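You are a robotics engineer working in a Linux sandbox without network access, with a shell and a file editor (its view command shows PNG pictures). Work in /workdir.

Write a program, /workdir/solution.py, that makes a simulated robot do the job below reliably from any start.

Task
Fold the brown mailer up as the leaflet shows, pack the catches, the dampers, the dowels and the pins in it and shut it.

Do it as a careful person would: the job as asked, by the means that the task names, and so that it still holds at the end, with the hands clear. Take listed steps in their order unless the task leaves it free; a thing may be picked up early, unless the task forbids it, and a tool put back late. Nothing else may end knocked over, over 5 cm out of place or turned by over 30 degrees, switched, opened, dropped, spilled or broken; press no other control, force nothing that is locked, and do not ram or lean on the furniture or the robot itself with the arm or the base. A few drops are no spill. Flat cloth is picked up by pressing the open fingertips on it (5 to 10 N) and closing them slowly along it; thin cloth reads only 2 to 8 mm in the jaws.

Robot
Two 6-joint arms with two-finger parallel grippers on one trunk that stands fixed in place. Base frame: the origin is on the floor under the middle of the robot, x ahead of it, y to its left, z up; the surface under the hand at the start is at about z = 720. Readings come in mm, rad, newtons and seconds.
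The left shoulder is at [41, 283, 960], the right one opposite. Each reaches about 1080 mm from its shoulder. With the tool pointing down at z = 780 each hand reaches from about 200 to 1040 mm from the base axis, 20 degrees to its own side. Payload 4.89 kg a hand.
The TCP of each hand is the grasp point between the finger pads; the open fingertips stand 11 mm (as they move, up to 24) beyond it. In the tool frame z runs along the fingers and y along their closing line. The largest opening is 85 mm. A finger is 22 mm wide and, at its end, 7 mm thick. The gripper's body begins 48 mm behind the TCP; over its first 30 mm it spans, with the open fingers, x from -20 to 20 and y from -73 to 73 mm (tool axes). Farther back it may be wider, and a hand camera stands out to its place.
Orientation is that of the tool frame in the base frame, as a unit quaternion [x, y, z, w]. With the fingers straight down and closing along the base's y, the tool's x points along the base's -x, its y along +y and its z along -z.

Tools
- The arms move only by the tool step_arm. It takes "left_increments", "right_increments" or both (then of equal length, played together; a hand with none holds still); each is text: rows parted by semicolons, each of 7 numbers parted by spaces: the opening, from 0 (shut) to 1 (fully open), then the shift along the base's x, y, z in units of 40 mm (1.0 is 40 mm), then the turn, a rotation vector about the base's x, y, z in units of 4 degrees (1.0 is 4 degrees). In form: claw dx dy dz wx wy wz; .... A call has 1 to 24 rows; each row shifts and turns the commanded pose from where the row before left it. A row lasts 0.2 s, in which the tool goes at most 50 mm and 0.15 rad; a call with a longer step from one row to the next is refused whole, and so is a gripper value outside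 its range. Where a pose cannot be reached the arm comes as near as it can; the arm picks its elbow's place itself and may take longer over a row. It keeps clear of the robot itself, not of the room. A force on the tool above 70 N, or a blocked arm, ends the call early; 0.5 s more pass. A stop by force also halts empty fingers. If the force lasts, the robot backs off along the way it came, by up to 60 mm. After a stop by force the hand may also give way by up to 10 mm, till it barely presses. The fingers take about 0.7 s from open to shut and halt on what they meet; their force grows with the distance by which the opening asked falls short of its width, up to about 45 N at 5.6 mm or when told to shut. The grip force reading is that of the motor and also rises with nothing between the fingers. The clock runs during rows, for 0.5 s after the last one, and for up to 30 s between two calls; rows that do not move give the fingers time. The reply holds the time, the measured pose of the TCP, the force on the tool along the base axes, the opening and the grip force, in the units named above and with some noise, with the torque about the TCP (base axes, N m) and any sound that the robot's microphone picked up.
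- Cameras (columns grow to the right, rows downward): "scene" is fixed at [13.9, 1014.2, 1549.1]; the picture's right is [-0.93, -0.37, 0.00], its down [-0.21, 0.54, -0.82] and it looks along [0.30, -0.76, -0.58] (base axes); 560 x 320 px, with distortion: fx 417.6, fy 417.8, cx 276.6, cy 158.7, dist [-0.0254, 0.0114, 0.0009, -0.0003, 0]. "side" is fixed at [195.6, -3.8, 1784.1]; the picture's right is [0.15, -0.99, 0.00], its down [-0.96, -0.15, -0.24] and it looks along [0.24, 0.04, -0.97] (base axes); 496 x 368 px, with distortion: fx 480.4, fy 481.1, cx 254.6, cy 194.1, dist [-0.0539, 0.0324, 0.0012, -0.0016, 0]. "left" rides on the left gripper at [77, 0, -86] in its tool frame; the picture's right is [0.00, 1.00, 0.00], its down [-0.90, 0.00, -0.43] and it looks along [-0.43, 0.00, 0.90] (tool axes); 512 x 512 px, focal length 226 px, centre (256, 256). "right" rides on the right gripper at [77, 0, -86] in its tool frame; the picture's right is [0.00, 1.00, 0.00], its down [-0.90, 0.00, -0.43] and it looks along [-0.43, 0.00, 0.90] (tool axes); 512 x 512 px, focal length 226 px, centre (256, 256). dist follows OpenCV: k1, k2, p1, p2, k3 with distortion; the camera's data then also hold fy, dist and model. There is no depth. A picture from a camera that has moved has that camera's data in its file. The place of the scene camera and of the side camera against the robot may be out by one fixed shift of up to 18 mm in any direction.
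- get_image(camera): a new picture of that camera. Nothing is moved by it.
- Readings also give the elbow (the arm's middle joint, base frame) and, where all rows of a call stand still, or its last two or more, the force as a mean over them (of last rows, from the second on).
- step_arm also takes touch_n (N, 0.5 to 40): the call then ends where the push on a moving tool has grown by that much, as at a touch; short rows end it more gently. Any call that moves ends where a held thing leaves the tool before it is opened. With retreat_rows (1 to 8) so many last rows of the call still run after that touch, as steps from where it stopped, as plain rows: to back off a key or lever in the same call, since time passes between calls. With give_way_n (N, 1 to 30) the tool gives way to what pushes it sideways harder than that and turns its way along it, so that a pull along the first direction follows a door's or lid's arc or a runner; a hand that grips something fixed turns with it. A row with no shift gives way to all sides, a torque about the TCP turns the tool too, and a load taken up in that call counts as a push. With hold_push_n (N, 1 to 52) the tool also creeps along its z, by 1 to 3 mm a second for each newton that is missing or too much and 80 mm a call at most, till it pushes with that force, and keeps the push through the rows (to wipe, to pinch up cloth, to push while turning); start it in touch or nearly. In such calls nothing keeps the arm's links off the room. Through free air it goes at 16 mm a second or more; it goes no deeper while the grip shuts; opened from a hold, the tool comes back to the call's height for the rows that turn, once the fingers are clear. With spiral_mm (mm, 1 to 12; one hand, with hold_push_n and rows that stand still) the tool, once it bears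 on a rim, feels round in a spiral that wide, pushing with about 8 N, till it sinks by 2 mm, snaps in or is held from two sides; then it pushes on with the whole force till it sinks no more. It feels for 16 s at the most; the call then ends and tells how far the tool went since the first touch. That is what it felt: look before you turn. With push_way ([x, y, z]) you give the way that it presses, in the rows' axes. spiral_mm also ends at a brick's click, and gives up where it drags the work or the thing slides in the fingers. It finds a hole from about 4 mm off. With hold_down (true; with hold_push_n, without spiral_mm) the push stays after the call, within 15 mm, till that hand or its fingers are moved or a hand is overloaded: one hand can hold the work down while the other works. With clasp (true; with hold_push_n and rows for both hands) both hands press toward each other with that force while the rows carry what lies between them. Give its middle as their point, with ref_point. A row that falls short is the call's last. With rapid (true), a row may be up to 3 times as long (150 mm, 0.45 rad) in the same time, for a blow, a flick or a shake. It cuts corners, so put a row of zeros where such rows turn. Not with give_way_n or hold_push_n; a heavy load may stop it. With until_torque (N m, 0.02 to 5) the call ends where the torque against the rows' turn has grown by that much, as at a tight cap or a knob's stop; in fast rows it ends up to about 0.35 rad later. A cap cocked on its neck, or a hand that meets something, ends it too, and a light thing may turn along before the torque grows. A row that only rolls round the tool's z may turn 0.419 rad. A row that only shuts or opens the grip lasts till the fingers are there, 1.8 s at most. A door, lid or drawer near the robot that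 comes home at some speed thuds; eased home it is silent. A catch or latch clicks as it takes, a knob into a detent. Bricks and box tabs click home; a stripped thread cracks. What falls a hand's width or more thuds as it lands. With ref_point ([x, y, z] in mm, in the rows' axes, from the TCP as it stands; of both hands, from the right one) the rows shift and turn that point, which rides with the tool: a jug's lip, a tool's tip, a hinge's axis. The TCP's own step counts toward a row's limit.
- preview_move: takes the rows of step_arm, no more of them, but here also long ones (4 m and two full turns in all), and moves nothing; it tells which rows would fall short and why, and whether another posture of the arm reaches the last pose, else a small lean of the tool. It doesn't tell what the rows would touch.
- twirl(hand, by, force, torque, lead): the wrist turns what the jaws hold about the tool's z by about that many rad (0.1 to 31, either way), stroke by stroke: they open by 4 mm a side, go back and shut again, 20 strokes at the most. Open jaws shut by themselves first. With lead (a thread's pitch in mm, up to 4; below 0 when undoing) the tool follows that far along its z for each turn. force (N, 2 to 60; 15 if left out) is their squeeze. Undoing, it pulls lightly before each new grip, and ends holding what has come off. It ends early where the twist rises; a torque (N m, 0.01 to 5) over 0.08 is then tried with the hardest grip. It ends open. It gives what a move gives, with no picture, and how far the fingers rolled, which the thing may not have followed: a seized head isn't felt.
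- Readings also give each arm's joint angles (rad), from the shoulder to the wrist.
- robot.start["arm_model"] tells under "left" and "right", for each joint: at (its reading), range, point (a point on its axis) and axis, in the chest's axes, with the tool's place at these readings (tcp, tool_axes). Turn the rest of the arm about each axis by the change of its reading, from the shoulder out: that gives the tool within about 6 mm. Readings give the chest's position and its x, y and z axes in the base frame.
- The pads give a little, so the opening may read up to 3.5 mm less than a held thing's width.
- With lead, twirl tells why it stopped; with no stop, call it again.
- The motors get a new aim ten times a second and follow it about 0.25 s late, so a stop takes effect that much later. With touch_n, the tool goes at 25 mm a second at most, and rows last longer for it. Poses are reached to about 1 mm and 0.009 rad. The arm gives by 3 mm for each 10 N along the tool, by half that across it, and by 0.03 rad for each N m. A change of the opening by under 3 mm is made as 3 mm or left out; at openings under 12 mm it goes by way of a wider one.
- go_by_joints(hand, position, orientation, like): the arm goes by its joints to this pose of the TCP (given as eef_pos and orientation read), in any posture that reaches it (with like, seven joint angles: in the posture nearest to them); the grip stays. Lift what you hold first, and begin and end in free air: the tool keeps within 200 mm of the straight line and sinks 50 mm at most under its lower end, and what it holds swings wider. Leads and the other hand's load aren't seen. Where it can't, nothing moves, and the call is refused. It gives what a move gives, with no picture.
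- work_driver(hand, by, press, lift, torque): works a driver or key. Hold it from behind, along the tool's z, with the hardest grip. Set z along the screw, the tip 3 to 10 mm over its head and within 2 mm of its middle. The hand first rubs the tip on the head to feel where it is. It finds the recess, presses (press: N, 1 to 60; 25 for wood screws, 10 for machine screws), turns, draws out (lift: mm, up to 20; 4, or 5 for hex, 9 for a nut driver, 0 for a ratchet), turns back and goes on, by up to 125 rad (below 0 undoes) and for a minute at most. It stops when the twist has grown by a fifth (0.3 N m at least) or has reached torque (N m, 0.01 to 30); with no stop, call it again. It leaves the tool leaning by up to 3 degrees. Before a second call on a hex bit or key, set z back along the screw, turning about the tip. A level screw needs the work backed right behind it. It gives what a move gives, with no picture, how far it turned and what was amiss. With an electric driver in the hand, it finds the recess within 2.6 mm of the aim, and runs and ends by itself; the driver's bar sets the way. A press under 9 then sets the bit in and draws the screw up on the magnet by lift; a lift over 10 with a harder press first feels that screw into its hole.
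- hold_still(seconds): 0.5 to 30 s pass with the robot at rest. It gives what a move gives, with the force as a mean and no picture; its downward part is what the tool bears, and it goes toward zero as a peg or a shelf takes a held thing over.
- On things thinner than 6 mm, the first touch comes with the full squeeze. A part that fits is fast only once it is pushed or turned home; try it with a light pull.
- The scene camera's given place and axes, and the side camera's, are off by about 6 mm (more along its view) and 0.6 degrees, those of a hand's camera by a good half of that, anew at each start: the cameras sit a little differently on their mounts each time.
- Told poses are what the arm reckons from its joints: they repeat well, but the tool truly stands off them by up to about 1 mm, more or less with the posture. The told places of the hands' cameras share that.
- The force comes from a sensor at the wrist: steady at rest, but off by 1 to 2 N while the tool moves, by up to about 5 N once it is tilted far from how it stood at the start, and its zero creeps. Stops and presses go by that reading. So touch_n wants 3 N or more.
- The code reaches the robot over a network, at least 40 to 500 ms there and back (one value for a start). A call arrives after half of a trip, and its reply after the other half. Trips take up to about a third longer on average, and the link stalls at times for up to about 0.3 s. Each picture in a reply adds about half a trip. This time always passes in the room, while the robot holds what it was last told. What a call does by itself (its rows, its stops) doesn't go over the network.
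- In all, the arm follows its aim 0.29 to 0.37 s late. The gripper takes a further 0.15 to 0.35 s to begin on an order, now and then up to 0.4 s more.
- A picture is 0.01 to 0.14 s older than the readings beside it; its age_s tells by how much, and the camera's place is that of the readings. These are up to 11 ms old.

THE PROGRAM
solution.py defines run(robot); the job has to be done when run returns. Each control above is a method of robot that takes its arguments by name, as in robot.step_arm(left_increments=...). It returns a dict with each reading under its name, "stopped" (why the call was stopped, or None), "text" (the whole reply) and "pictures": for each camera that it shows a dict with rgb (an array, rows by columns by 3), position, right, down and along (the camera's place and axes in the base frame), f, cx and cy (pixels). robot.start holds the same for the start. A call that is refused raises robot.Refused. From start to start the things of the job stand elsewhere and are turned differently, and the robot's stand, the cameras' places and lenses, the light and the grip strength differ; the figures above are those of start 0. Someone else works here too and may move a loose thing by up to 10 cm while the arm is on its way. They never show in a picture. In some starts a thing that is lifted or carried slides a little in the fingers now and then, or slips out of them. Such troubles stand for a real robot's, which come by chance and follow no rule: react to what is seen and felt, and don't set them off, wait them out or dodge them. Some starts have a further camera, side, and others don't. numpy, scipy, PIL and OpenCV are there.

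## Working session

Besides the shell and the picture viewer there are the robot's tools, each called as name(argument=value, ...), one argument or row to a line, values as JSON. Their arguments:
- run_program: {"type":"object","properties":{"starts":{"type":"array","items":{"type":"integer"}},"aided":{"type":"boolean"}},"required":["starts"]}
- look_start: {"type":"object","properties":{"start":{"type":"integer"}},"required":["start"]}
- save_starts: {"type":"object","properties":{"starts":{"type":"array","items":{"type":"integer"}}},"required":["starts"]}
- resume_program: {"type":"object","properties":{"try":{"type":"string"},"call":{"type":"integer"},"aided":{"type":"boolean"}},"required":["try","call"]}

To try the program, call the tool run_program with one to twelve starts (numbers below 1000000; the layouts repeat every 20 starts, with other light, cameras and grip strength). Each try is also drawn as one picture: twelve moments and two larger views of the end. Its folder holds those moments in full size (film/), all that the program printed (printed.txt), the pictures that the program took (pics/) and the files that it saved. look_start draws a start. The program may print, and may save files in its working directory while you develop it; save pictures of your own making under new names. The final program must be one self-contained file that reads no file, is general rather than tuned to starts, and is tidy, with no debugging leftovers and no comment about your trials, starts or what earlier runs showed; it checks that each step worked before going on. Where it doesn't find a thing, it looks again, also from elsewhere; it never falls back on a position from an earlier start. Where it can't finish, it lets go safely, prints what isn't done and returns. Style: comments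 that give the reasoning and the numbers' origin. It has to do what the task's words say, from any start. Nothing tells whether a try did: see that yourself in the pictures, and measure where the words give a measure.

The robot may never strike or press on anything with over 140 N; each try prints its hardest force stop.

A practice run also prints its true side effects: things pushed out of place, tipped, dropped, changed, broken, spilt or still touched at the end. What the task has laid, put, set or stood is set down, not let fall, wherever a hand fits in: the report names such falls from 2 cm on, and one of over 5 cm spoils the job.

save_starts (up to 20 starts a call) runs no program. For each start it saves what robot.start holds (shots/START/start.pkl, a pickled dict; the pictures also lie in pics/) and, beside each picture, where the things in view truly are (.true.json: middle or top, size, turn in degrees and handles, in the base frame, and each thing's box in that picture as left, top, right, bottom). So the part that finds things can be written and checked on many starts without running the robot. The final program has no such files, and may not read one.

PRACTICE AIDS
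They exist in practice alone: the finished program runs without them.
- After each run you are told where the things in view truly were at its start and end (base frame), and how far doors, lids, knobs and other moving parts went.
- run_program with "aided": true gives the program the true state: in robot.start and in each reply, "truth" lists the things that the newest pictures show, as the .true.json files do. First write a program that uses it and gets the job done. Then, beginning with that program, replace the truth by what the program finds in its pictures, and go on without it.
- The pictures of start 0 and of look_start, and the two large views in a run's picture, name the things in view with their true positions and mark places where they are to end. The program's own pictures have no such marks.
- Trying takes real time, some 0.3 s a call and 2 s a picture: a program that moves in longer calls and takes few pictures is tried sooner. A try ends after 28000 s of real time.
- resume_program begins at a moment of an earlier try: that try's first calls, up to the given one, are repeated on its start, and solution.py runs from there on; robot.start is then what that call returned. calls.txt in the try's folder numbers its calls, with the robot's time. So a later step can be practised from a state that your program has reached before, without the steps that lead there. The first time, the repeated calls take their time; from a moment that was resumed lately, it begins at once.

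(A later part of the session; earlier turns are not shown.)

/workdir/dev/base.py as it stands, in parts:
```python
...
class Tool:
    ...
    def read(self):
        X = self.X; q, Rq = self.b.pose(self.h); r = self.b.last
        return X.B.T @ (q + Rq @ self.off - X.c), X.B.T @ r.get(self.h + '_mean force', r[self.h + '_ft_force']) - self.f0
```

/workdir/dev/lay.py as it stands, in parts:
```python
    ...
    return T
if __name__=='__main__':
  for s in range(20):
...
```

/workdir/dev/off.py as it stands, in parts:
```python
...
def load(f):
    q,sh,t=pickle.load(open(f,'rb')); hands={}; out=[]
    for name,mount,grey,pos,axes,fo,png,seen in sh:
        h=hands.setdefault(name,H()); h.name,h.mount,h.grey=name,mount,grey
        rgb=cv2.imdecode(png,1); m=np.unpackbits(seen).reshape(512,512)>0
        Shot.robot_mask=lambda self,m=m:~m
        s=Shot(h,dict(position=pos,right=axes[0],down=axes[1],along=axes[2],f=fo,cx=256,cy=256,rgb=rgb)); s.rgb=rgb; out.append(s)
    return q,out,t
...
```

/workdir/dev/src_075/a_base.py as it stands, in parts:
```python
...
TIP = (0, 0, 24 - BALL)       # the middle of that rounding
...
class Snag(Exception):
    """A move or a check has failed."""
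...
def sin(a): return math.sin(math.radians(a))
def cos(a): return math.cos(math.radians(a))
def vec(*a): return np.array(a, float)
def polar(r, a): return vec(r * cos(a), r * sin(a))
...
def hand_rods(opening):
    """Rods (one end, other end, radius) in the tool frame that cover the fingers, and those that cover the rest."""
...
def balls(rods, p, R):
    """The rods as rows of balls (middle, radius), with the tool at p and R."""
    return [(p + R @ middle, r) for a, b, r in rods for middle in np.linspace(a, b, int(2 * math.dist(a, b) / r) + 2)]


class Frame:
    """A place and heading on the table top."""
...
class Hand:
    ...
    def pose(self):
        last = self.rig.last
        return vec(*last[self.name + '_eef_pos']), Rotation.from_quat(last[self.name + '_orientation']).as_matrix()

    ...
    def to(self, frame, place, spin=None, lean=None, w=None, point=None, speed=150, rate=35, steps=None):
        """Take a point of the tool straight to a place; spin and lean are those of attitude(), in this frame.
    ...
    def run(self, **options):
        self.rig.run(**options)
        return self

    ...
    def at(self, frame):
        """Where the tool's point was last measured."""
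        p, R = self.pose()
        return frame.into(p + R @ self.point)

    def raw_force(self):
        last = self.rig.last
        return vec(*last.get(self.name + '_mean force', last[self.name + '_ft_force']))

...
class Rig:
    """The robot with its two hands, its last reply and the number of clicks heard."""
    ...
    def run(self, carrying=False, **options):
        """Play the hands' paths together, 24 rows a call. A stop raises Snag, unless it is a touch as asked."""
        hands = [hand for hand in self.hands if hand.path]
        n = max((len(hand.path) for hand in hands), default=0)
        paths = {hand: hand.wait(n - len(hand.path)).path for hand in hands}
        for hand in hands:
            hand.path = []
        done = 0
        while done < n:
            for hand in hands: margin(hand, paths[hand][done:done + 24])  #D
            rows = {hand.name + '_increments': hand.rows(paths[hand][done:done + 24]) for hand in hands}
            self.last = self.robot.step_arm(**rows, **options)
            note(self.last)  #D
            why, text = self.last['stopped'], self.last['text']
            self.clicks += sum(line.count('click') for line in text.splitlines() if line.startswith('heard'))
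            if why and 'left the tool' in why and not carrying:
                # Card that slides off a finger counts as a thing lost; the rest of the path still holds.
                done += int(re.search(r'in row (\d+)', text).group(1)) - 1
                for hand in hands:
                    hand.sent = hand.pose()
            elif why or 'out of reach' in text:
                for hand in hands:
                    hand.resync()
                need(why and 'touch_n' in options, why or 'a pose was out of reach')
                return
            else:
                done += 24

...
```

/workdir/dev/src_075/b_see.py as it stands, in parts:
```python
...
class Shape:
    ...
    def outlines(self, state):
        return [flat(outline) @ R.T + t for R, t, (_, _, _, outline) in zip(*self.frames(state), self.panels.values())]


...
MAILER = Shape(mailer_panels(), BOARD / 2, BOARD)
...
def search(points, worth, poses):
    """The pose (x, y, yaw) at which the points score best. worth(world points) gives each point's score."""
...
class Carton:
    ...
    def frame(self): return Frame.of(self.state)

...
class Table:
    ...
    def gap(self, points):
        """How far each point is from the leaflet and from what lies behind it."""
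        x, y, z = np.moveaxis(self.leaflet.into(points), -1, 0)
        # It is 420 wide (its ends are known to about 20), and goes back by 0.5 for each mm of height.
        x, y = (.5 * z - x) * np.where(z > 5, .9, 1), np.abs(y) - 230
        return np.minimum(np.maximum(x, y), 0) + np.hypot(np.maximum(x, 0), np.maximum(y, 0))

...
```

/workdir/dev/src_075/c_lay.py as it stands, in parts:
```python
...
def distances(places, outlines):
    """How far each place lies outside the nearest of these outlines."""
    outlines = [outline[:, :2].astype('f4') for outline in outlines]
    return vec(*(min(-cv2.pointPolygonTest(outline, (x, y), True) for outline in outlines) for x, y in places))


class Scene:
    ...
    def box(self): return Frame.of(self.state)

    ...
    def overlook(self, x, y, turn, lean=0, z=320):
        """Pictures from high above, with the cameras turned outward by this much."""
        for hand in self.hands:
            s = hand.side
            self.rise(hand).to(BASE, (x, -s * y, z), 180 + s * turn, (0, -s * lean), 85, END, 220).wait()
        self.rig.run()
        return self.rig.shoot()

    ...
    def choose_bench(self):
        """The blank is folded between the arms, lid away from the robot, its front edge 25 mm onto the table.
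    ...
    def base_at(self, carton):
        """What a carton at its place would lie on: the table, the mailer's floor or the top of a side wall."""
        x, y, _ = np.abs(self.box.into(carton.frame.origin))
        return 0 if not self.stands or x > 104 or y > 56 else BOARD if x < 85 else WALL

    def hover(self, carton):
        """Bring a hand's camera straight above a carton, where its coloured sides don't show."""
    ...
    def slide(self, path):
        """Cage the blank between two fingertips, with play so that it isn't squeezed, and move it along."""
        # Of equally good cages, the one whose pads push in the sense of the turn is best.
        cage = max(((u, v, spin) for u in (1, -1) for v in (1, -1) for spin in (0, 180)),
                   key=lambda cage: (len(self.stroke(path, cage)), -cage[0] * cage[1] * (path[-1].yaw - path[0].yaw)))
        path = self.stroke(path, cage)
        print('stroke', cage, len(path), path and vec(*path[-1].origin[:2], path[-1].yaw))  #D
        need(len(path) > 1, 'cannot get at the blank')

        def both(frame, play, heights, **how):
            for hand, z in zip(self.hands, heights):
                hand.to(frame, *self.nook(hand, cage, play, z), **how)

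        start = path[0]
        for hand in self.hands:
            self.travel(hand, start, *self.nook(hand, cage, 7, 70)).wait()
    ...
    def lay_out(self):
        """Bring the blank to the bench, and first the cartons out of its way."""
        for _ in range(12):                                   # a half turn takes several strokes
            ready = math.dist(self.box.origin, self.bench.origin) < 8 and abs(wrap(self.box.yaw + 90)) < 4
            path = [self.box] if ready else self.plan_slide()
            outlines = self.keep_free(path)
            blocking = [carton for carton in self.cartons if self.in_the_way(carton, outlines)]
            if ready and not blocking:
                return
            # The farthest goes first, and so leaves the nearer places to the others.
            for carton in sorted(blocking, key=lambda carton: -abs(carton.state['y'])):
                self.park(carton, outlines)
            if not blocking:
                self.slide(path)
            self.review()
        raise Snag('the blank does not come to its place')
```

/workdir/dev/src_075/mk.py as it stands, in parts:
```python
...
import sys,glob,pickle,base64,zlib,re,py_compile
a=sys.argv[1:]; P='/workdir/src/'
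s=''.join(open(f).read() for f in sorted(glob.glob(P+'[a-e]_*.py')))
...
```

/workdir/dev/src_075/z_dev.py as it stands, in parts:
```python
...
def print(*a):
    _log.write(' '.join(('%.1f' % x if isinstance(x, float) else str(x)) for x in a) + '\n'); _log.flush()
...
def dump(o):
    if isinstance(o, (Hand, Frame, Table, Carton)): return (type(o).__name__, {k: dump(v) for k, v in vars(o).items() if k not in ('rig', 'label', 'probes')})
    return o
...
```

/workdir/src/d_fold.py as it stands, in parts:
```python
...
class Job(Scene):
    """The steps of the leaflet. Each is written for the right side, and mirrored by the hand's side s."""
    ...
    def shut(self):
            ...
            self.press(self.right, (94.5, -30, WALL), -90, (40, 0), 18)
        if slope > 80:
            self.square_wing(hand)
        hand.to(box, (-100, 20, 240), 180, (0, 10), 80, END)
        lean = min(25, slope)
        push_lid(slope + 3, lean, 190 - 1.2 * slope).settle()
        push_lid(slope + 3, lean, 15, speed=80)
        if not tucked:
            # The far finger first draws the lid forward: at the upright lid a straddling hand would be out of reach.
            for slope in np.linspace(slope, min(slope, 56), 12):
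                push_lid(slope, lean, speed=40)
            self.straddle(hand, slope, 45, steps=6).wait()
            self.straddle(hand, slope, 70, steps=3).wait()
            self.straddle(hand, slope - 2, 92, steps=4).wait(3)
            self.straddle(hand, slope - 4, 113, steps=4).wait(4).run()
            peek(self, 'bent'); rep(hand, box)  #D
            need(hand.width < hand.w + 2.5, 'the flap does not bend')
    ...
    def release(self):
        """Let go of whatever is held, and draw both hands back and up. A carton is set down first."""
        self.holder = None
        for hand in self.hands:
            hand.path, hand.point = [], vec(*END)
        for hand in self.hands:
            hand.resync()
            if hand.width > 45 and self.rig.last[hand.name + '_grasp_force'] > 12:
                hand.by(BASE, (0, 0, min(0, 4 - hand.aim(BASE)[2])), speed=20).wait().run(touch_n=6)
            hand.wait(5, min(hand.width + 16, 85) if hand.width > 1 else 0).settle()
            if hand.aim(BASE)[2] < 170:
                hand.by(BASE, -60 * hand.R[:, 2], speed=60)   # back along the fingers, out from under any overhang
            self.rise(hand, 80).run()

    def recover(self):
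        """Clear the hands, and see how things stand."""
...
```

```bash
cd /workdir; cat src/b_see.py
```

```text
# ---------------------------------------------------------------- what the things look like

class Shape:
    """Flat panels joined by hinges. A state is a dict: x, y, yaw and the fold angle of any panel, in degrees."""

    def __init__(self, panels, height, thickness):
        # panels: name -> (parent, a point of the hinge, the way from the hinge into the panel, anticlockwise outline)
        self.panels, self.height, self.thickness = panels, height, thickness
        rim, face = [], []
        for i, (_, _, _, outline) in enumerate(panels.values()):
            outline = np.array(outline, float)
            for a, b in zip(outline, np.roll(outline, -1, 0)):
                length = np.linalg.norm(b - a)
                n = int(length // 6)
                rim += [(i, *(a + (b - a) * (k + .5) / n), *(b - a) / length) for k in range(n)]
            low, high = outline.min(0), outline.max(0)
            face += [(i, x, y) for x in np.arange(low[0] + 6, high[0], 18) for y in np.arange(low[1] + 6, high[1], 18)
                     if cv2.pointPolygonTest(outline.astype('f4'), (x, y), True) > 2]
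        rim, face = np.array(rim), np.array(face)
        self.rim_panel, self.face_panel = rim[:, 0].astype(int), face[:, 0].astype(int)
        self.rim, self.along, self.face = flat(rim[:, 1:3]), flat(rim[:, 3:]), flat(face[:, 1:])

    def frames(self, state):
        """For each panel the rotation and shift from the flat blank into the base frame."""
        found = {None: (turn_z(state['yaw']), vec(state['x'], state['y'], TABLE + self.height))}
        for name, (parent, hinge, (u, v), _) in self.panels.items():
            R, t = found[parent]
            angle = state.get(name, 0)
            if angle:
                K = np.array([(0, 0, -u), (0, 0, -v), (u, v, 0)])
                turned = R @ (np.eye(3) + sin(angle) * K + (1 - cos(angle)) * K @ K)
                R, t = turned, t + (R - turned)[:, :2] @ hinge
            found[name] = R, t
        return [np.array(part) for part in zip(*(found[name] for name in self.panels))]

    def place(self, state, panel, points):
        R, t = self.frames(state)
        return np.einsum('nij,nj->ni', R[panel], points) + t[panel]

    def outlines(self, state):
        return [flat(outline) @ R.T + t for R, t, (_, _, _, outline) in zip(*self.frames(state), self.panels.values())]


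def flat(points): return np.pad(np.asarray(points, float), ((0, 0), (0, 1)))
def rectangle(x0, x1, y0, y1): return [(x0, y0), (x1, y0), (x1, y1), (x0, y1)]


def mirror(outline, sx, sy=1):
    return [(sx * x, sy * y) for x, y in outline][::sx * sy]


def mailer_panels():
    """The blank, measured in close pictures. Its origin is the middle of the floor, y runs toward the lid."""
    flap = [(82.5, 213.6), (82.5, 242), (79.6, 252), (72.5, 259.8), (61.5, 263.7)]
    notch = [(-10.5 * cos(a), -109.3 + 10.5 * sin(a)) for a in range(0, 181, 30)]
    panels = {'floor': (None, (0, 0), (0, 0), rectangle(-98, 98, -54, 54)),
              'front': ('floor', (0, -54), (0, -1), notch + [(95, -109.3), (95, -54), (-95, -54), (-95, -109.3)]),
              'back': ('floor', (0, 54), (0, 1), rectangle(-95, 95, 54, 109)),
              'lid': ('back', (0, 109), (0, 1), rectangle(-87, 87, 109, 213.6)),
              'flap': ('lid', (0, 213.6), (0, 1), flap + mirror(flap, -1))}
    ear = [(95, 57), (144.5, 57), (144.5, 92), (119.7, 105.9), (95, 107.6)]
    wing = [(87, 111.5), (100.8, 116.2), (112.9, 126.4), (125.5, 143.6), (132.9, 157.3), (132.9, 192.5), (87, 208.1)]
    inner = [(213, 19), (215.4, 21), (215.4, 36), (213, 38), (213, 48.8), (160, 51.8)]
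    for s in (-1, 1):
        for name, parent, hinge, outline in (
                ('front ear', 'front', 95, mirror(ear, 1, -1)),
                ('back ear', 'back', 95, ear),
                ('outer', 'floor', 98, rectangle(98, 153.3, -55.5, 55.5)),
                ('top', ('outer', s), 153.3, rectangle(153.3, 160, -52, 52)),
                ('inner', ('top', s), 160, mirror(inner, 1, -1) + inner),
                ('wing', 'lid', 87, wing)):
            panels[name, s] = parent, (s * hinge, 0), (s, 0), mirror(outline, s)
    return panels


MAILER = Shape(mailer_panels(), BOARD / 2, BOARD)
# Colours as (log red/green, log green/blue) after the grey table is made neutral.
BROWN = vec(.22, .31)


# ---------------------------------------------------------------- pictures

class Shot:
    """A picture of a hand's camera, with the robot's own parts masked out."""

    def __init__(self, hand, picture):
        self.hand, self.position = hand, vec(*picture['position'])
        self.axes = np.array([picture['right'], picture['down'], picture['along']], float)
        self.f, self.centre = picture['f'], vec(picture['cx'], picture['cy']) - .5
        rgb = cv2.GaussianBlur(picture['rgb'].astype('f4'), (0, 0), .6) + 2
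        self.size = rgb.shape[1::-1]
        self.seen = ~self.robot_mask()
        if hand.grey is None:
            # This stretch is table wherever the robot stands. The blank covers a third of it at most, and is redder.
            pixels, seen = self.sample(rgb, self.project(flat(lattice(480, 760, -450, 450, 8)) + (0, 0, TABLE)))
            pixels = pixels[seen]
            warmth = pixels[:, 0] / pixels[:, 2]
            hand.grey = np.median(pixels[warmth < 1.25 * np.percentile(warmth, 20)], 0)
        r, g, b = cv2.split(np.log(rgb / hand.grey))
        self.colour, self.light = np.dstack([r - g, g - b]), np.minimum(np.minimum(r, g), b)
        self.card = self.tinted(BROWN)
        self.rgb = picture['rgb']  #D

    def robot_mask(self):
        """The pixels that may show this hand's fingers, or the other hand and its forearm."""
        u, v = np.meshgrid(np.arange(1.5, self.size[0], 4), np.arange(1.5, self.size[1], 4))
        rays = np.dstack([(u - self.centre[0]) / self.f, (v - self.centre[1]) / self.f, np.ones_like(u)]) @ self.axes
        rays /= np.linalg.norm(rays, axis=2, keepdims=True)
        mask = np.zeros(u.shape, bool)
        hand, other = self.hand, self.hand.other
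        p, R = other.pose()
        forearm = (0, 0, -310), (hand.rig.last[other.name + '_elbow'] - p) @ R, 110
        parts = balls(hand_rods(hand.width)[0], *hand.pose()) + balls(sum(hand_rods(other.width), [forearm]), p, R)
        for middle, radius in parts:
            d = middle - self.position
            mask |= rays @ d > math.sqrt(max(d @ d - radius ** 2, 1))
        return cv2.resize(mask.astype('u1'), self.size, interpolation=cv2.INTER_NEAREST) > 0

    def tinted(self, colour):
        """0 for grey, 1 for this colour, and 0 again for other hues or a far stronger tint."""
        strength = self.colour @ colour / (colour @ colour)
        astray = np.abs(self.colour @ (-colour[1], colour[0])) / (colour @ colour)
        return (np.clip(strength, 0, 1) * np.clip(4 - 5 * astray, 0, 1) * np.clip(5 - 2 * strength, 0, 1)).astype('f4')

    def hued(self, colour, mailer):
        """1 where the hue is clearly this colour's; that of the board is 62 degrees at most.

        In the mailer the light is dim and brown, and a printed stripe keeps only a quarter of its tint."""
        inside = self.silhouette(MAILER, mailer)
        a, b = cv2.split(cv2.GaussianBlur(self.colour, (0, 0), .8) - inside[..., None] * BROWN / 2)
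        hue, tint = np.degrees(np.arctan2(b, a)), np.hypot(a, b)
        astray = np.abs(wrap(hue - math.degrees(math.atan2(colour[1], colour[0]))))
        vivid = (tint > (.5 - .3 * inside) * np.linalg.norm(colour)) & (tint + self.light > -1.2)      # not deep shadow
        return cv2.GaussianBlur((vivid & (astray < np.minimum(30, np.abs(hue - 62)))).astype('f4'), (0, 0), 1)

    def project(self, points):
        mount = self.hand.mount
        d = ((points - self.position) @ self.axes.T - mount[:3]) @ cv2.Rodrigues(np.radians(mount[3:]))[0]
        return self.centre + self.f * d[..., :2] / np.maximum(d[..., 2:], 1)

    def silhouette(self, shape, state):
        covered = np.zeros(self.size[::-1], 'f4')
        for outline in shape.outlines(state):
            cv2.fillPoly(covered, [np.round(16 * np.clip(self.project(outline), -3000, 3000)).astype('i4')], 1, shift=4)
        return covered

    def sample(self, image, pixels):
        """The image at these pixels, and whether each of them is in free view."""
        rows = pixels.reshape(-1, pixels.shape[-2], 2).astype('f4')
        values = cv2.remap(image, rows, None, cv2.INTER_LINEAR)
        seen = cv2.remap(self.seen.astype('u1'), rows, None, cv2.INTER_NEAREST) > 0
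        return values.reshape(pixels.shape[:-1] + image.shape[2:]), seen.reshape(pixels.shape[:-1])


def match_edges(shape, state, shot, image, span):
    """Follow the shape's silhouette and look, up to span pixels to either side, for where the image falls from 1 to 0.

    Gives for each silhouette point in view its index, its place on the panel, its normal in the picture,
    the edge's place along that normal and whether an edge is there at all."""
    half, index = vec(0, 0, shape.thickness / 2), shape.rim_panel
    upper, lower, ahead = (shot.project(shape.place(state, index, shape.rim + d))
                           for d in (half, -half, half + shape.along))
    normal = (ahead - upper)[:, ::-1] * (1, -1)
    normal /= np.linalg.norm(normal, axis=1, keepdims=True) + 1e-9
    # Either face of the board may form the silhouette, and to either side when a panel is seen edge on.
    k = np.tile(np.arange(len(index)), 2)
    normal = np.vstack([normal, -normal])
    face = np.where(((upper - lower)[k] * normal).sum(1) >= 0, 1, -1)[:, None]
    start = np.where(face > 0, upper[k], lower[k])
    hidden, seen = shot.sample(shot.silhouette(shape, state), start[:, None] + vec(2, 4, -2)[:, None] * normal[:, None])
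    keep = seen.all(1) & (hidden[:, :2].max(1) < .1)
    if not keep.any():
        return None
    k, normal, face, start = k[keep], normal[keep], face[keep], start[keep]
    offsets = np.arange(-span - 2.5, span + 2.6, .5)
    profile, seen = shot.sample(image, start[:, None] + offsets[:, None] * normal[:, None])
    windows = np.lib.stride_tricks.sliding_window_view
    fall = windows(profile, 11, 1) @ vec(1, 1, 1, 1, 1, 0, -1, -1, -1, -1, -1) / 5 * windows(seen, 11, 1).all(2)
    best = np.argmax(fall - .25 * np.abs(offsets[5:-5]) / span, 1)
    around = windows(profile, 11, 1)[np.arange(len(k)), best]
    inside, outside = around[:, :2].mean(1), around[:, -2:].mean(1)
    # The area under the fall places it to a fraction of a pixel.
    share = np.clip((around - outside[:, None]) / np.maximum(inside - outside, .1)[:, None], 0, 1)
    edge = offsets[5:-5][best] + .5 * (share.sum(1) - 5.5)
    found = (fall[np.arange(len(k)), best] > .35) & (outside < .5)
    return k, shape.rim[k] + face * half, normal, (start * normal).sum(1) + edge, found


def fit(shape, state, slack, shots, images, spans=(12, 7, 4, 3), calibrate=0):
    """Move the shape till its silhouette lies on the pictures' edges; slack gives the spread expected of each entry.

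    The cameras' errors on their mounts are found too if calibrate, the share of them still in doubt, is not 0.
    Returns the state and, for each panel, how many silhouette points are in view and how many lie on an edge."""
    names = list(slack)
    hands = list(dict.fromkeys(shot.hand for shot in shots)) if calibrate else []
    values = prior = np.concatenate([[state.get(n, 0) for n in names]] + [hand.mount for hand in hands])
    # The mounts are off by about 4 mm and 0.4 degrees.
    spread = vec(*slack.values(), *np.tile(calibrate * vec(4, 4, 4, .4, .4, .4), len(hands)))

    def adopt(values):
        for hand, mount in zip(hands, values[len(names):].reshape(-1, 6)):
            hand.mount = mount
        return {**state, **dict(zip(names, values))}

    def misses(values):
        now = adopt(values)
        return np.concatenate([(shot.project(shape.place(now, shape.rim_panel[k], points)) * normal).sum(1) - edge
                               for shot, (k, points, normal, edge, _) in matches])

    for span in spans:
        matches = [(shot, match_edges(shape, adopt(values), shot, image, span)) for shot, image in zip(shots, images)]
        matches = [(shot, match) for shot, match in matches if match]
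        if not matches:
            return state, {name: (0, 0) for name in shape.panels}
        found = np.concatenate([match[4] for _, match in matches])
        miss = misses(values)
        slopes = np.column_stack([(misses(values + step) - miss) / .02 for step in .02 * np.eye(len(values))])
        change = np.zeros(len(values))
        for _ in range(8):
            # Neighbouring points err together, so each counts as good to 1.5 px only. Stray ones fade out.
            weight = found / (1 + ((miss + slopes @ change) / (span / 4)) ** 2) ** 2 / 1.5 ** 2
            change = -np.linalg.solve(slopes.T * weight @ slopes + np.diag(spread ** -2),
                                      slopes.T * weight @ miss + (values - prior) / spread ** 2)
        values = values + change
    on_edge = found & (np.abs(misses(values)) < 2)
    panel = np.concatenate([shape.rim_panel[match[0]] for _, match in matches])
    return adopt(values), {name: ((panel == i).sum(), on_edge[panel == i].sum()) for i, name in enumerate(shape.panels)}


def agreement(tally, names=None):
    """The share of the silhouette that the pictures bear out; a few points alone prove little."""
    seen, on_edge = np.sum([tally[name] for name in names or tally], 0)
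    return float(on_edge / (seen + 2))


def search(points, worth, poses):
    """The pose (x, y, yaw) at which the points score best. worth(world points) gives each point's score."""
    best = -np.inf, None
    for yaw in poses[2]:
        shifts = np.stack(np.meshgrid(poses[0], poses[1], [TABLE]), -1).reshape(-1, 1, 3)
        score = worth(points @ turn_z(yaw).T + shifts).mean(1)
        k = score.argmax()
        best = max(best, (score[k], dict(x=shifts[k, 0, 0], y=shifts[k, 0, 1], yaw=yaw)), key=lambda b: b[0])
    return best


def around(middle, span, step): return middle + np.arange(-span, span + step / 2, step)


def search_mailer(shots, state, span, turn):
    """Where the mailer, folded as in state, covers most brown: first coarsely, then finely."""
    points = MAILER.place({**state, 'x': 0, 'y': 0, 'yaw': 0}, MAILER.face_panel, MAILER.face) - (0, 0, TABLE)

    def worth(world):
        return merged(shots, [shot.card for shot in shots], world, .5)

    for span, step, turn, turn_step, every in ((span, 20, turn, 10, 2), (20, 4, 8, 2, 1)):
        poses = around(state['x'], span, step), around(state['y'], span, step), around(state['yaw'], turn, turn_step)
        state = {**state, **search(points[::every], worth, poses)[1]}
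    return state


def scan_fold(shots, state, name, angles):
    """The angle of one crease at which the mailer's silhouette takes in most brown and least else."""
    gains = [(shot.card - .5) * shot.seen for shot in shots]

    def worth(angle):
        # Where the pictures can't tell, the expected angle stays: each degree from it costs a pixel.
        return sum((shot.silhouette(MAILER, {**state, name: angle}) * gain).sum()
                   for shot, gain in zip(shots, gains)) - .5 * abs(angle - state.get(name, 0))

    return max(angles, key=worth)


def lid_angle(shots, state):
    """A lid that is nearly shut is lost in the tray's silhouette. At its true angle, two cameras agree on its print."""
    points = flat(lattice(-70, 70, 120, 200, 1)) - (0, 0, BOARD / 2)
    panel = np.full(len(points), list(MAILER.panels).index('lid'))

    def likeness(angle):
        world = MAILER.place({**state, 'lid': angle}, panel, points)
        return np.corrcoef([shot.sample(shot.light, shot.project(world))[0] for shot in shots])[0, 1]

    return max(np.arange(60.5, 96), key=likeness)


class Carton:
    """A coloured carton. Its top bears a white label, which leaves a coloured stripe along one long side."""
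    HEIGHT, STRIPE = 18, .28

    def __init__(self, name, length, width, colour, slot):
        self.name, self.length, self.width, self.colour, self.slot = name, length, width, vec(*colour), slot
        x, y, border = length / 2, width / 2, width * (.5 - self.STRIPE)
        self.label = Shape({'label': (None, (0, 0), (0, 0), rectangle(-x, x, -y, border))}, self.HEIGHT, 0)
        row = np.linspace(4 - x, x - 4, 7)
        # 21 points on the label, 7 on the stripe, 13 beside the label and 7 on the table there.
        across = 3 - y, -2, border - 3, (y + border) / 2, -4 - y
        self.probes = vec(*[(u, v, self.HEIGHT) for v in across for u in row],
                          *[(s * (x + 4), v, self.HEIGHT) for s in (-1, 1) for v in (4 - y, -2, border - 3)],
                          *[(u, -4 - y, 0) for u in row])
        # How it lies: its place, the length of the face that is up, its height, and the height on which it stands.
        self.state, self.span, self.height, self.base = None, length, self.HEIGHT, 0
        self.tries = 0            # at gripping it inside the mailer

    @property
    def frame(self): return Frame.of(self.state)

    @property
    def top(self): return self.base + self.height

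    @property
    def grip(self):
        """The height for the fingertips: 10 mm down its sides, but in the mailer with the knuckles over the walls."""
        return max(self.top - 10, 13.5 if self.base else 0)

    def find(self, shots, grid):
        """Look for the carton among these places (x, y) of the table, by its label."""
        tints = [shot.tinted(self.colour) for shot in shots]
        tops = flat(grid) + (0, 0, TABLE + self.HEIGHT)
        strength = merged(shots, [cv2.GaussianBlur(np.maximum(2 * t - 1, 0), (0, 0), 3) for t in tints], tops[None])[0]
        for _ in range(3):
            k = strength.argmax()
            if strength[k] > .05 and self.examine(shots, tints, tops[k]):
                return True
            strength[np.linalg.norm(tops - tops[k], axis=1) < 45] = 0
        return False

    def examine(self, shots, tints, top):
        """Is there a white label of this carton's size, with the stripe next to it, near this coloured place?"""
        patch = top + flat(lattice(-60, 60, -60, 60, 4))
        views = []
        for shot, tint in zip(shots, tints):
            light, seen = shot.sample(shot.light, shot.project(patch))
            if seen.mean() > .5:
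                # The label is an eighth of the patch, and what lies round it more than half.
                low, high = np.percentile(light[seen], (50, 95))
                views.append((shot, tint, np.clip((shot.light - low) / max(high - low, .2), 0, 1).astype('f4')))
        if not views:
            return False
        shots, tints, whites = zip(*views)

        def worth(world):
            white = 2 * merged(shots, whites, world, .5) - 1
            tint = np.minimum(3 * merged(shots, tints, world, 1 / 3) - 1, 1)      # white print thins the colour
            # A coloured side may pass for the stripe, but it can't cover both probes beyond the label's other edge.
            beyond = np.minimum(tint[:, 28:35], tint[:, 41:])
            return np.hstack([white[:, :21], 2 * tint[:, 21:28], -white[:, 28:41], -beyond])

        probes = self.probes
        state = search(probes, worth, (around(top[0], 36, 4), around(top[1], 36, 4), around(0, 180, 10)))[1]
        state, tally = fit(self.label, state, dict(x=5, y=5, yaw=8), shots, whites, (5, 3, 3))
        # The same label would fit a carton turned half round; now that it's placed well, let the stripe decide.
        x, y, _ = Frame.of(state).out((0, -self.STRIPE * self.width, 0))
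        score, state = max(search(probes, worth, ([state['x']], [state['y']], [state['yaw']])),
                           search(probes, worth, ([x], [y], [state['yaw'] + 180])), key=lambda found: found[0])
        self.quality = score, agreement(tally)  #D
        if score > .45 and agreement(tally) > .45:
            self.state, self.span, self.height, self.base = state, self.length, self.HEIGHT, 0
            return True
        return False

    def find_by_colour(self, shots, grid, mailer, base=0):
        """Find it where the label won't do: in the mailer's dim, brown light, or after a tumble.

        Seen from above, the size of its coloured patch tells which face is up. base is the height on which it lies."""
        masks = [shot.hued(self.colour, mailer) for shot in shots]
        tops = flat(grid) + (0, 0, TABLE + base + self.HEIGHT)
        x, y, _ = tops[merged(shots, [cv2.GaussianBlur(mask, (0, 0), 6) for mask in masks], tops[None])[0].argmax()]
        inner, row = lattice(-3, 3, -1, 1, 1) / (3, 1), np.linspace(-.8, .8, 5)
        outer = vec(*[(u, s) for u in row for s in (-1, 1)], *[(s, v) for v in row for s in (-1, 1)])

        def contrast(world):
            values = merged(shots, masks, world, .3)
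            return values[:, :len(inner)].mean(1) - values[:, len(inner):].mean(1)

        def worth(world):
            # Print may blot out half of the stripe; of equal matches the one nearest to the expected place then wins.
            off = np.linalg.norm((world.mean(1) - self.frame.origin)[:, :2], axis=1)
            return (contrast(world) - .006 * np.minimum(off, 30))[:, None]

        def match(span, breadth, height):
            half = vec(span, breadth) / 2
            probes = flat(np.vstack([inner * (half - 2), outer * (half + 3)])) + (0, 0, base + height)
            at = search(probes, worth, (around(x, 42, 3), around(y, 42, 3), range(0, 180, 10)))[1]
            at = search(probes, worth, (around(at['x'], 4, 1), around(at['y'], 4, 1), around(at['yaw'], 8, 2)))[1]
            return contrast(Frame.of(at).out(probes)[None])[0], at

        length, width, height = self.length, self.width, self.HEIGHT
        faces = ((length, self.STRIPE * width, height), (length, width, height),      # upright, upside down
                 (length, height, width), (width, height, length))                    # on a side, on an end
        scores, states = zip(*(match(*face) for face in faces))
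        # With a coloured side showing next to it the stripe looks broader, so it gets the benefit of the doubt.
        k = np.argmax(scores + vec(.15, 0, 0, 0))
        self.quality = scores[k], -k; self.scores = vec(*scores)  #D
        if scores[k] < .4:
            return False
        (self.span, _, self.height), self.base, frame = faces[k], base, Frame.of(states[k])

        def likelihood(middle):
            # The label is the bright side of the stripe. If a neighbour makes both bright, the expected side wins.
            label = middle + flat(inner * (20, 8)) @ frame.R.T + (0, 0, self.top)
            light = merged(shots, [shot.light for shot in shots], label)
            return light.mean() - .02 * math.dist(middle, self.frame.origin)

        shift = (1 - self.STRIPE) / 2 * width * (k == 0)
        self.state = Frame(*max(frame.out([(0, -shift, 0), (0, shift, 0)]), key=likelihood)[:2], frame.yaw).state
        return True


def lattice(x0, x1, y0, y1, step):
    xs, ys = np.arange(x0, x1 + 1, step), np.arange(y0, y1 + 1, step)
    return np.stack(np.meshgrid(xs, ys, indexing='ij'), -1).reshape(-1, 2)


def merged(shots, images, world, unseen=0):
    """The mean over the shots that see each point."""
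    samples = [shot.sample(image, shot.project(world)) for shot, image in zip(shots, images)]
    count = sum(seen.astype(int) for _, seen in samples)
    return np.where(count, sum(value * seen for value, seen in samples) / np.maximum(count, 1), unseen)


class Table:
    """The table's front and side edges and the leaflet's foot, from a view of the table top from above."""

    def __init__(self, shots):
        xs, ys = np.arange(150, 1150, 3.), np.arange(-750, 750, 3.)
        world = np.stack(np.meshgrid(xs, ys, [TABLE], indexing='ij'), -1)[:, :, 0]
        views = [shot.sample(shot.light, shot.project(world)) for shot in shots]
        light = np.ma.array([v for v, _ in views], mask=[~seen for _, seen in views])

        def first_line(places, steps):
            # An edge shows in the same place all along its length; the median passes over things and specks.
            strength = np.ma.median(np.abs(np.ma.mean(steps, 0)), 1).filled(0)
            strong = strength > max(.035, 4 * np.median(strength[:15]))
            return places[strong.argmax()] if strong.any() else places[-1]

        near = np.flatnonzero(xs < 650)[:0:-1]
        self.front = first_line(xs[near], (light[:, near + 1] - light[:, near - 1])[:, :, np.abs(ys) < 500])
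        band = light[:, (xs > self.front + 20) & (xs < self.front + 350)].swapaxes(1, 2)
        outward = np.flatnonzero(ys > 400)[:-1], np.flatnonzero(ys < -400)[:0:-1]
        self.left, self.right = (first_line(ys[k], band[:, k + 1] - band[:, k - 1]) for k in outward)

        # The leaflet leans back on its white lower border: a line with white just behind it and none just before.
        whites = [np.clip((shot.light - .2) / .3, 0, 1).astype('f4') for shot in shots]
        probes = vec(*[(u, v, 0) for u in (6, -6) for v in np.linspace(-200, 200, 14)],
                     *[(6, v, 0) for v in (-240, -222, 222, 240)])
        signs = np.repeat((1, -1, -1), (14, 14, 4))

        def worth(world): return signs * (2 * merged(shots, whites, world, .5) - 1)

        foot = search(probes, worth, (around(self.front + 450, 170, 7), around(0, 300, 50), around(0, 24, 3)))[1]
        poses = around(foot['x'], 16, 2), around(foot['y'], 60, 10), around(foot['yaw'], 3, 1)
        score, foot = search(probes, worth, poses)
        self.leaflet, self.found = Frame.of(foot), bool(score > .45 and self.front > 160)
        self.dbg = score, foot  #D

    def gap(self, points):
        """How far each point is from the leaflet and from what lies behind it."""
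        x, y, z = np.moveaxis(self.leaflet.into(points), -1, 0)
        # It is 420 wide (its ends are known to about 20), and goes back by 0.5 for each mm of height.
        x, y = (.5 * z - x) * np.where(z > 5, .9, 1), np.abs(y) - 230
        return np.minimum(np.maximum(x, y), 0) + np.hypot(np.maximum(x, 0), np.maximum(y, 0))

    def places(self, step, margin=0):
        return lattice(self.front + margin, self.front + 600, self.right + margin, self.left - margin, step)


def make_cartons():
    """In the order of packing: name, length, width, colour (green, blue, red, yellow) and slot in the mailer.

    The slots leave 5 mm or more between the cartons, and 15 mm or more for the wings and the flap to come down."""
    return [Carton('catches', 66, 38, (-.56, .54), (-35, -18)), Carton('dampers', 70, 36, (-.42, -.51), (-33, 24)),
            Carton('dowels', 56, 38, (1.04, .13), (40, -18)), Carton('pins', 52, 36, (.21, 1.1), (42, 24))]
```

```bash
cd /workdir
python3 - <<'E'
import glob,json,re,pickle
L={}
for n in range(20):
    T={}
    for f in glob.glob('shots/%d/pics/*.true.json'%n):
        t=json.load(open(f)); t=t['things'] if isinstance(t,dict) else t
        for x in t: T[x['name']]=x
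    tab=None
    for f in sorted(glob.glob('runs/*/log.txt'))[::-1]:
        st=int(f.split('start')[-1].split('/')[0])
        if st%20!=n: continue
        m=re.search(r'\] (-?[\d.]+) (-?[\d.]+) (-?[\d.]+) \[ *(-?[\d.]+) +(-?[\d.]+) +(-?[\d.]+) *\] \[\]',open(f).read())
        if m: tab=list(map(float,m.groups())); break
    g=lambda k:(round(T[k]['centre'][0]),round(T[k]['centre'][1]),round(T[k]['yaw'])) if k in T else None
    L[n]=dict(m=g('brown mailer'),c=[g(k) for k in('catches','dampers','dowels','pins')],leaf=g('mailer leaflet'),tab=tab)
    print(n,L[n])
pickle.dump(L,open('dev/layouts.pkl','wb'))
E
```

```text
0 {'m': (383, 38, -94), 'c': [(522, 260, -78), (401, 349, 17), (363, -369, 93), (450, -243, 109)], 'leaf': (746, -104, -105), 'tab': [252.0, 561.0, -639.0, 656.0, -70.0, -16.0]}
1 {'m': (507, -3, -88), 'c': [(620, 397, 134), (739, 194, -147), (759, -211, 106), (666, -372, 55)], 'leaf': None, 'tab': [402.0, 612.0, -588.0, 824.0, 90.0, 6.0]}
2 {'m': (589, 59, 138), 'c': [(547, 315, 77), (689, 275, -37), (547, -398, -127), (628, -331, -77)], 'leaf': (919, 82, -75), 'tab': [405.0, 606.0, -588.0, 828.0, 50.0, 15.0]}
3 {'m': (453, -140, -45), 'c': [(408, 297, -27), (530, 266, 44), (493, -481, -1), (392, -318, -58)], 'leaf': None, 'tab': [303.0, 510.0, -687.0, 756.0, -150.0, -5.0]}
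4 {'m': (511, -73, -80), 'c': [(450, 235, 142), (744, 174, -170), (652, -251, 2), (537, -405, 90)], 'leaf': None, 'tab': [402.0, 510.0, -693.0, 848.0, -130.0, -8.0]}
5 {'m': (654, 48, 173), 'c': [(514, 342, 33), (523, 247, -124), (588, -363, -138), (814, -279, 78)], 'leaf': None, 'tab': [450.0, 507.0, -690.0, 909.0, -80.0, -6.0]}
6 {'m': (492, 56, -60), 'c': [(671, 322, -42), (468, 431, -145), (718, -94, 144), (520, -360, -132)], 'leaf': (865, 179, -80), 'tab': [351.0, 654.0, -543.0, 769.0, 160.0, 10.0]}
7 {'m': (662, 110, 97), 'c': [(530, 300, -40), (633, 408, 88), (827, -225, 100), (627, -274, 107)], 'leaf': None, 'tab': [453.0, 609.0, -591.0, 890.0, 40.0, 5.0]}
8 {'m': (680, -158, 100), 'c': [(574, 116, 12), (647, 196, 145), (718, -478, -124), (462, -318, -169)], 'leaf': None, 'tab': [402.0, 510.0, -690.0, 847.0, -30.0, -4.0]}
9 {'m': (385, -43, -94), 'c': [(558, 136, 49), (386, 232, -114), (386, -354, -52), (409, -479, -21)], 'leaf': (770, -78, -94), 'tab': [252.0, 561.0, -639.0, 677.0, -40.0, -5.0]}
10 {'m': (555, 110, -120), 'c': [(816, 227, 131), (476, 379, 97), (687, -183, 16), (575, -169, 33)], 'leaf': None, 'tab': [402.0, 654.0, -540.0, 862.0, -80.0, 2.0]}
11 {'m': (598, 119, -126), 'c': [(508, 366, -99), (618, 402, -135), (493, -136, 93), (561, -262, 94)], 'leaf': None, 'tab': [450.0, 711.0, -492.0, 907.0, 180.0, 3.0]}
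12 {'m': (611, -15, -150), 'c': [(594, 239, -106), (602, 359, 73), (710, -419, -111), (501, -247, 111)], 'leaf': None, 'tab': [453.0, 558.0, -645.0, 924.0, 50.0, -1.0]}
13 {'m': (580, 91, -87), 'c': [(541, 448, 121), (685, 297, 63), (486, -141, 131), (677, -207, 136)], 'leaf': None, 'tab': [402.0, 657.0, -540.0, 871.0, -70.0, 4.0]}
14 {'m': (490, 51, 32), 'c': [(653, 255, -97), (553, 400, 102), (391, -332, -75), (543, -248, -6)], 'leaf': None, 'tab': [303.0, 609.0, -588.0, 747.0, -20.0, 0.0]}
15 {'m': (435, 15, -97), 'c': [(494, 334, -6), (599, 290, 107), (502, -266, 2), (390, -317, -91)], 'leaf': (822, 32, -80), 'tab': [303.0, 561.0, -636.0, 727.0, 20.0, 9.0]}
16 {'m': (559, 11, -37), 'c': [(546, 341, -102), (450, 293, 59), (597, -386, 50), (458, -285, 98)], 'leaf': None, 'tab': [402.0, 555.0, -639.0, 836.0, -30.0, -11.0]}
17 {'m': (491, -11, -71), 'c': [(522, 333, -180), (439, 423, -17), (385, -286, 106), (616, -252, 153)], 'leaf': (862, 30, -90), 'tab': [351.0, 657.0, -543.0, 766.0, 30.0, 0.0]}
18 {'m': (569, -86, -62), 'c': [(635, 340, -1), (503, 265, -18), (680, -351, -172), (519, -343, 161)], 'leaf': None, 'tab': [453.0, 507.0, -687.0, 889.0, 20.0, -6.0]}
19 {'m': (472, -94, 20), 'c': [(391, 368, -116), (525, 344, -27), (534, -358, 105), (357, -382, 144)], 'leaf': (799, 10, -90), 'tab': [252.0, 609.0, -636.0, 702.0, 20.0, 0.0]}
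```

```bash
cd /workdir; cat > dev/mock.py <<'E'
# offline kinematic check of the whole job: python3 dev/mock.py NSEEDS [layouts...]
import pickle,glob,sys,os,types,collections
os.environ['OMP_NUM_THREADS']=os.environ['OPENBLAS_NUM_THREADS']='1'
S=''.join(l for f in sorted(glob.glob(os.environ.get('SRC','/workdir/src')+'/[a-e]_*.py')) for l in open(f) if not l.rstrip().endswith('#D'))
exec(S)
np.set_printoptions(suppress=True,precision=1,linewidth=200)
LAY=pickle.load(open('/workdir/dev/layouts.pkl','rb'))
def rod(a,t):
    K=np.array([(0,-a[2],a[1]),(a[2],0,-a[0]),(-a[1],a[0],0)]); return np.eye(3)+math.sin(t)*K+(1-math.cos(t))*K@K
class Arm:
    def __init__(s,m):
        k=[0,1,3,4,5,6]; s.at=np.array(m['at'])[k]; s.q=s.at.copy(); s.rng=np.array(m['range'])[k]
        s.pt=np.array(m['point'])[k]+(0,0,960); s.ax=np.array(m['axis'])[k]; s.ax/=np.linalg.norm(s.ax,axis=1)[:,None]
        s.tcp=np.array(m['tcp'])+(0,0,960); s.R0=Rotation.from_matrix(np.array(m['tool_axes']).T).as_matrix()
    def fk(s,q):
        R=np.eye(3); t=np.zeros(3); P=[];A=[]
        for p,a,d in zip(s.pt,s.ax,q-s.at):
            P.append(R@p+t); A.append(R@a); Q=rod(a,d); t=t+R@(p-Q@p); R=R@Q
        return R@s.tcp+t,R@s.R0,np.array(P),np.array(A)
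    def ik(s,p,R):
        q=s.q.copy()
        for i in range(25):
            x,X,P,A=s.fk(q); e=np.r_[p-x,300*cv2.Rodrigues(R@X.T)[0][:,0]]
            if np.abs(e).max()<.3: break
            J=np.vstack([np.cross(A,x-P).T,300*A.T]); q+=np.clip(np.linalg.solve(J.T@J+np.eye(6)*20,J.T@e),-.3,.3)
        else: return 'no ik',None
        m=np.minimum(q-s.rng[:,0],s.rng[:,1]-q)
        if m.min()<0: return 'joint %d'%(m.argmin()+1),None
        s.q=q; s.P=P; return None,m
def segd(a,b,c,d):
    t=np.linspace(0,1,8)[:,None]; return np.linalg.norm((a+t*(b-a))[:,None]-(c+t*(d-c))[None],axis=2).min()
class Fake:
    class Refused(Exception): pass
    def __init__(s,n):
        st=pickle.load(open('/workdir/shots/%d/start.pkl'%n,'rb')); s.arm={h:Arm(st['arm_model'][h]) for h in('left','right')}
        s.pose={h:(vec(*st[h+'_eef_pos']),Rotation.from_quat(st[h+'_orientation']).as_matrix()) for h in s.arm}; s.w={h:85 for h in s.arm}
        s.start=s.reply(''); s.low={}; s.stage=''; s.job=None; s.rows=0
        for h in s.arm: s.arm[h].ik(*s.pose[h])
    def mark(s,k,v):
        if v<s.low.get(k,(1e9,))[0]: s.low[k]=(round(float(v),1),s.stage)
    def reply(s,text):
        r=dict(text=text,stopped=None)
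        for h,(p,R) in s.pose.items(): r.update({h+'_eef_pos':p,h+'_orientation':Rotation.from_matrix(R).as_quat(),h+'_width':s.w[h],h+'_ft_force':(0,0,0),h+'_grasp_force':0})
        return r
    def step_arm(s,**k):
        rows={h:[vec(*map(float,r.split())) for r in k[h+'_increments'].split(';')] for h in s.arm if h+'_increments' in k}
        for i in range(len(next(iter(rows.values())))):
            s.rows+=1; moved=False
            for h in rows:
                r=rows[h][i]; p,R=s.pose[h]; s.w[h]=r[0]*85
                if not r[1:].any(): continue
                if np.linalg.norm(r[1:4])*40>50 or np.linalg.norm(r[4:])*4>8.59: raise s.Refused('long row %s'%r)
                p=p+40*r[1:4]; R=Rotation.from_rotvec(r[4:]*4,degrees=True).as_matrix()@R; moved=True
                why,m=s.arm[h].ik(p,R); rad=math.dist((p-242*R[:,2])[:2],(60,420 if h=='left' else -420))
                if not why and rad<285: why='body'
                if why: s.why='%s %s at %s'%(h,why,p.round()); return s.reply('out of reach')
                s.pose[h]=p,R; s.mark('roll',math.degrees(m[5])); s.mark('joint',math.degrees(m[:5].min())); s.mark('rad',rad); s.mark('tipx',(p+24*R[:,2])[0])
                if s.job.table and s.rows%2:
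                    mid,ra=map(np.array,zip(*balls(sum(hand_rods(s.w[h]),[]),p,R))); lo=mid[:,2]-ra<985
                    if lo.any(): s.mark('leaf',(s.job.table.gap(mid)-ra)[lo].min())
            if moved and s.rows%2:
                (p,R),(q,Q)=s.pose.values(); s.mark('hands',segd(p-130*R[:,2],p-300*R[:,2],q-130*Q[:,2],q-300*Q[:,2]))
        return s.reply('')
real_need=need
def need(c,why):
    if not c and any(k in str(why) for k in('reach','cannot get','no free','does not come to its')): raise Snag(why)
def fit(shape,state,*a,**k): return state,None
def agreement(t): return 1
def lid_angle(*a): return 90
Rig.shoot=lambda s,*h:[]
class M(Job):
    def survey(s):
        s.overlook(450,220,0); s.overlook(560,190,-90,20,300); s.overlook(640,220,90); s.choose_bench()
    def review(s): s.overlook(max(s.table.front+190,450),250,90)
    def spot(s,c):
        c.base=s.base_at(c); return s.hover(c)
    def recognise(s,shots,state,folded): s.state=dict(state); return True
    def press(s,hand,place,spin,lean,n): hand.to(s.box,vec(*place)+(0,0,20),spin,lean,0,TIP).to(s.box,place).run()
    holds=staticmethod(lambda h,c:True)
    def put_in(s,hand,c):
        Job.put_in(s,hand,c); c.state=Frame(*s.box.out((*c.slot,0))[:2],s.box.yaw).state
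def shove(job,rng,which):
    for _ in range(200):
        d=polar(rng.uniform(30,100),rng.uniform(0,360)); t=rng.uniform(-25,25)
        thing=job.state if which==4 else job.cartons[which].state; old=dict(thing)
        thing.update(x=old['x']+d[0],y=old['y']+d[1],yaw=old['yaw']+t)
        out=[o for o in MAILER.outlines(job.state)]; H=np.vstack(out); P=np.array([c.frame.origin for c in job.cartons if not c.base]); T=job.table
        ok=T.gap(H[H[:,2]<725]).min()>3 and job.box.origin[0]>T.front+60 and (which!=4 or H[:,0].min()>T.front-30)
        if len(P): ok=ok and distances(P[:,:2],out).min()>42 and T.gap(P).min()>42 and P[:,0].min()>T.front+42 and P[:,1].max()<T.left-42 and P[:,1].min()>T.right+42 and min([math.dist(a,b) for i,a in enumerate(P) for b in P[:i]]+[99])>80
        if ok: return (which,d.round(),round(t))
        thing.update(old)
def trial(a):
    n,seed=a; L=LAY[n]; rng=np.random.default_rng(seed*20+n); robot=Fake(n); job=robot.job=M(robot); left,right=job.hands
    T=job.table=object.__new__(Table); T.front,T.left,T.right=L['tab'][:3]; T.leaflet=Frame(*(vec(*L['tab'][3:])+(seed>0)*rng.normal(0,(2,10,1))))
    job.state=Frame(*(vec(*L['m'])+(seed>0)*rng.normal(0,.5,3))).state
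    for c,p in zip(job.cartons,L['c']): c.state=Frame(*p).state
    steps=[('survey',job.survey),('lay',job.lay_out),('back',job.fold_back),('earsL',partial(job.fold_ears,left)),('earsR',partial(job.fold_ears,right)),('raiseR',partial(job.raise_side,right)),('raiseL',partial(job.raise_side,left)),('lockR',partial(job.lock_side,right)),('lockL',partial(job.lock_side,left)),*[('pack'+c.name,partial(job.pack,c)) for c in job.cartons],('lid',job.fold_lid),('shut',job.shut)]
    when=rng.choice([0,0,0,9,13]); which=rng.choice([0,1,2,3,4,4,4]) if when<13 else 4; did=None; snags=[]
    for k,(name,f) in enumerate(steps[:int(os.environ.get('TO',99))]):
        robot.stage=name
        if seed and k==when: did=(k,shove(job,rng,which))
        for t in range(5):
            try:
                if t: job.recover()
                f(); break
            except (Snag,Fake.Refused,StopIteration,ValueError,IndexError) as e: snags.append('%s: %r %s'%(name,e,getattr(robot,'why','') if 'reach' in str(e) else ''))
        else: return n,seed,did,False,snags,robot.low,robot.rows
    return n,seed,did,True,snags,robot.low,robot.rows
if __name__=='__main__':
    import multiprocessing as mp
    seeds=eval(sys.argv[1]); seeds=range(seeds) if isinstance(seeds,int) else seeds
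    jobs=[(n,s) for s in seeds for n in (list(map(int,sys.argv[2:])) or range(20))]; bad=0; low={}
    for n,s,did,ok,snags,lo,rows in mp.Pool().imap(trial,jobs):
        bad+=not ok
        if snags: print(n,s,did,'OK' if ok else 'FAIL',len(snags),snags[0][:130],flush=True)
        for k,v in lo.items(): low.setdefault(k,[]).append((*v,n,s))
    print('failed',bad,'of',len(jobs))
    for k,v in low.items(): print(k,sorted(v)[:7])
E
nproc; time python3 dev/mock.py 1
```

```text
2
3 0 None FAIL 5 lay: Snag('a pose was out of reach') left joint 6 at [ 295.  -64. 1035.]
failed 1 of 20
roll [(1.2, 'lay', 3, 0), (21.5, 'lay', 18, 0), (29.6, 'lay', 6, 0), (37.1, 'lay', 17, 0), (44.2, 'lay', 4, 0), (60.2, 'lid', 0, 0), (60.2, 'lid', 9, 0)]
joint [(8.9, 'lay', 0, 0), (11.6, 'lay', 9, 0), (12.0, 'earsL', 6, 0), (12.0, 'earsL', 14, 0), (12.0, 'earsL', 17, 0), (12.0, 'earsL', 19, 0), (12.0, 'earsR', 15, 0)]
rad [(306.6, 'lay', 9, 0), (307.2, 'lay', 0, 0), (318.9, 'lockR', 6, 0), (318.9, 'lockR', 14, 0), (318.9, 'lockR', 15, 0), (318.9, 'lockR', 17, 0), (318.9, 'lockR', 19, 0)]
tipx [(287.8, 'back', 0, 0), (295.8, 'lay', 19, 0), (297.8, 'back', 9, 0), (303.6, 'lay', 3, 0), (315.9, 'lay', 14, 0), (343.8, 'back', 15, 0), (354.0, 'lay', 6, 0)]
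hands [(160.2, 'lockR', 2, 0), (160.2, 'lockR', 8, 0), (160.2, 'lockR', 11, 0), (160.2, 'lockR', 14, 0), (160.2, 'lockR', 17, 0), (160.3, 'lockR', 0, 0), (160.3, 'lockR', 1, 0)]
leaf [(20.6, 'packpins', 0, 0), (23.8, 'packdampers', 1, 0), (24.0, 'packcatches', 10, 0), (32.6, 'packcatches', 6, 0), (36.5, 'packcatches', 9, 0), (38.8, 'packdampers', 2, 0), (49.8, 'packdampers', 15, 0)]
real	0m24.615s
user	0m46.538s
sys	0m0.141s
```

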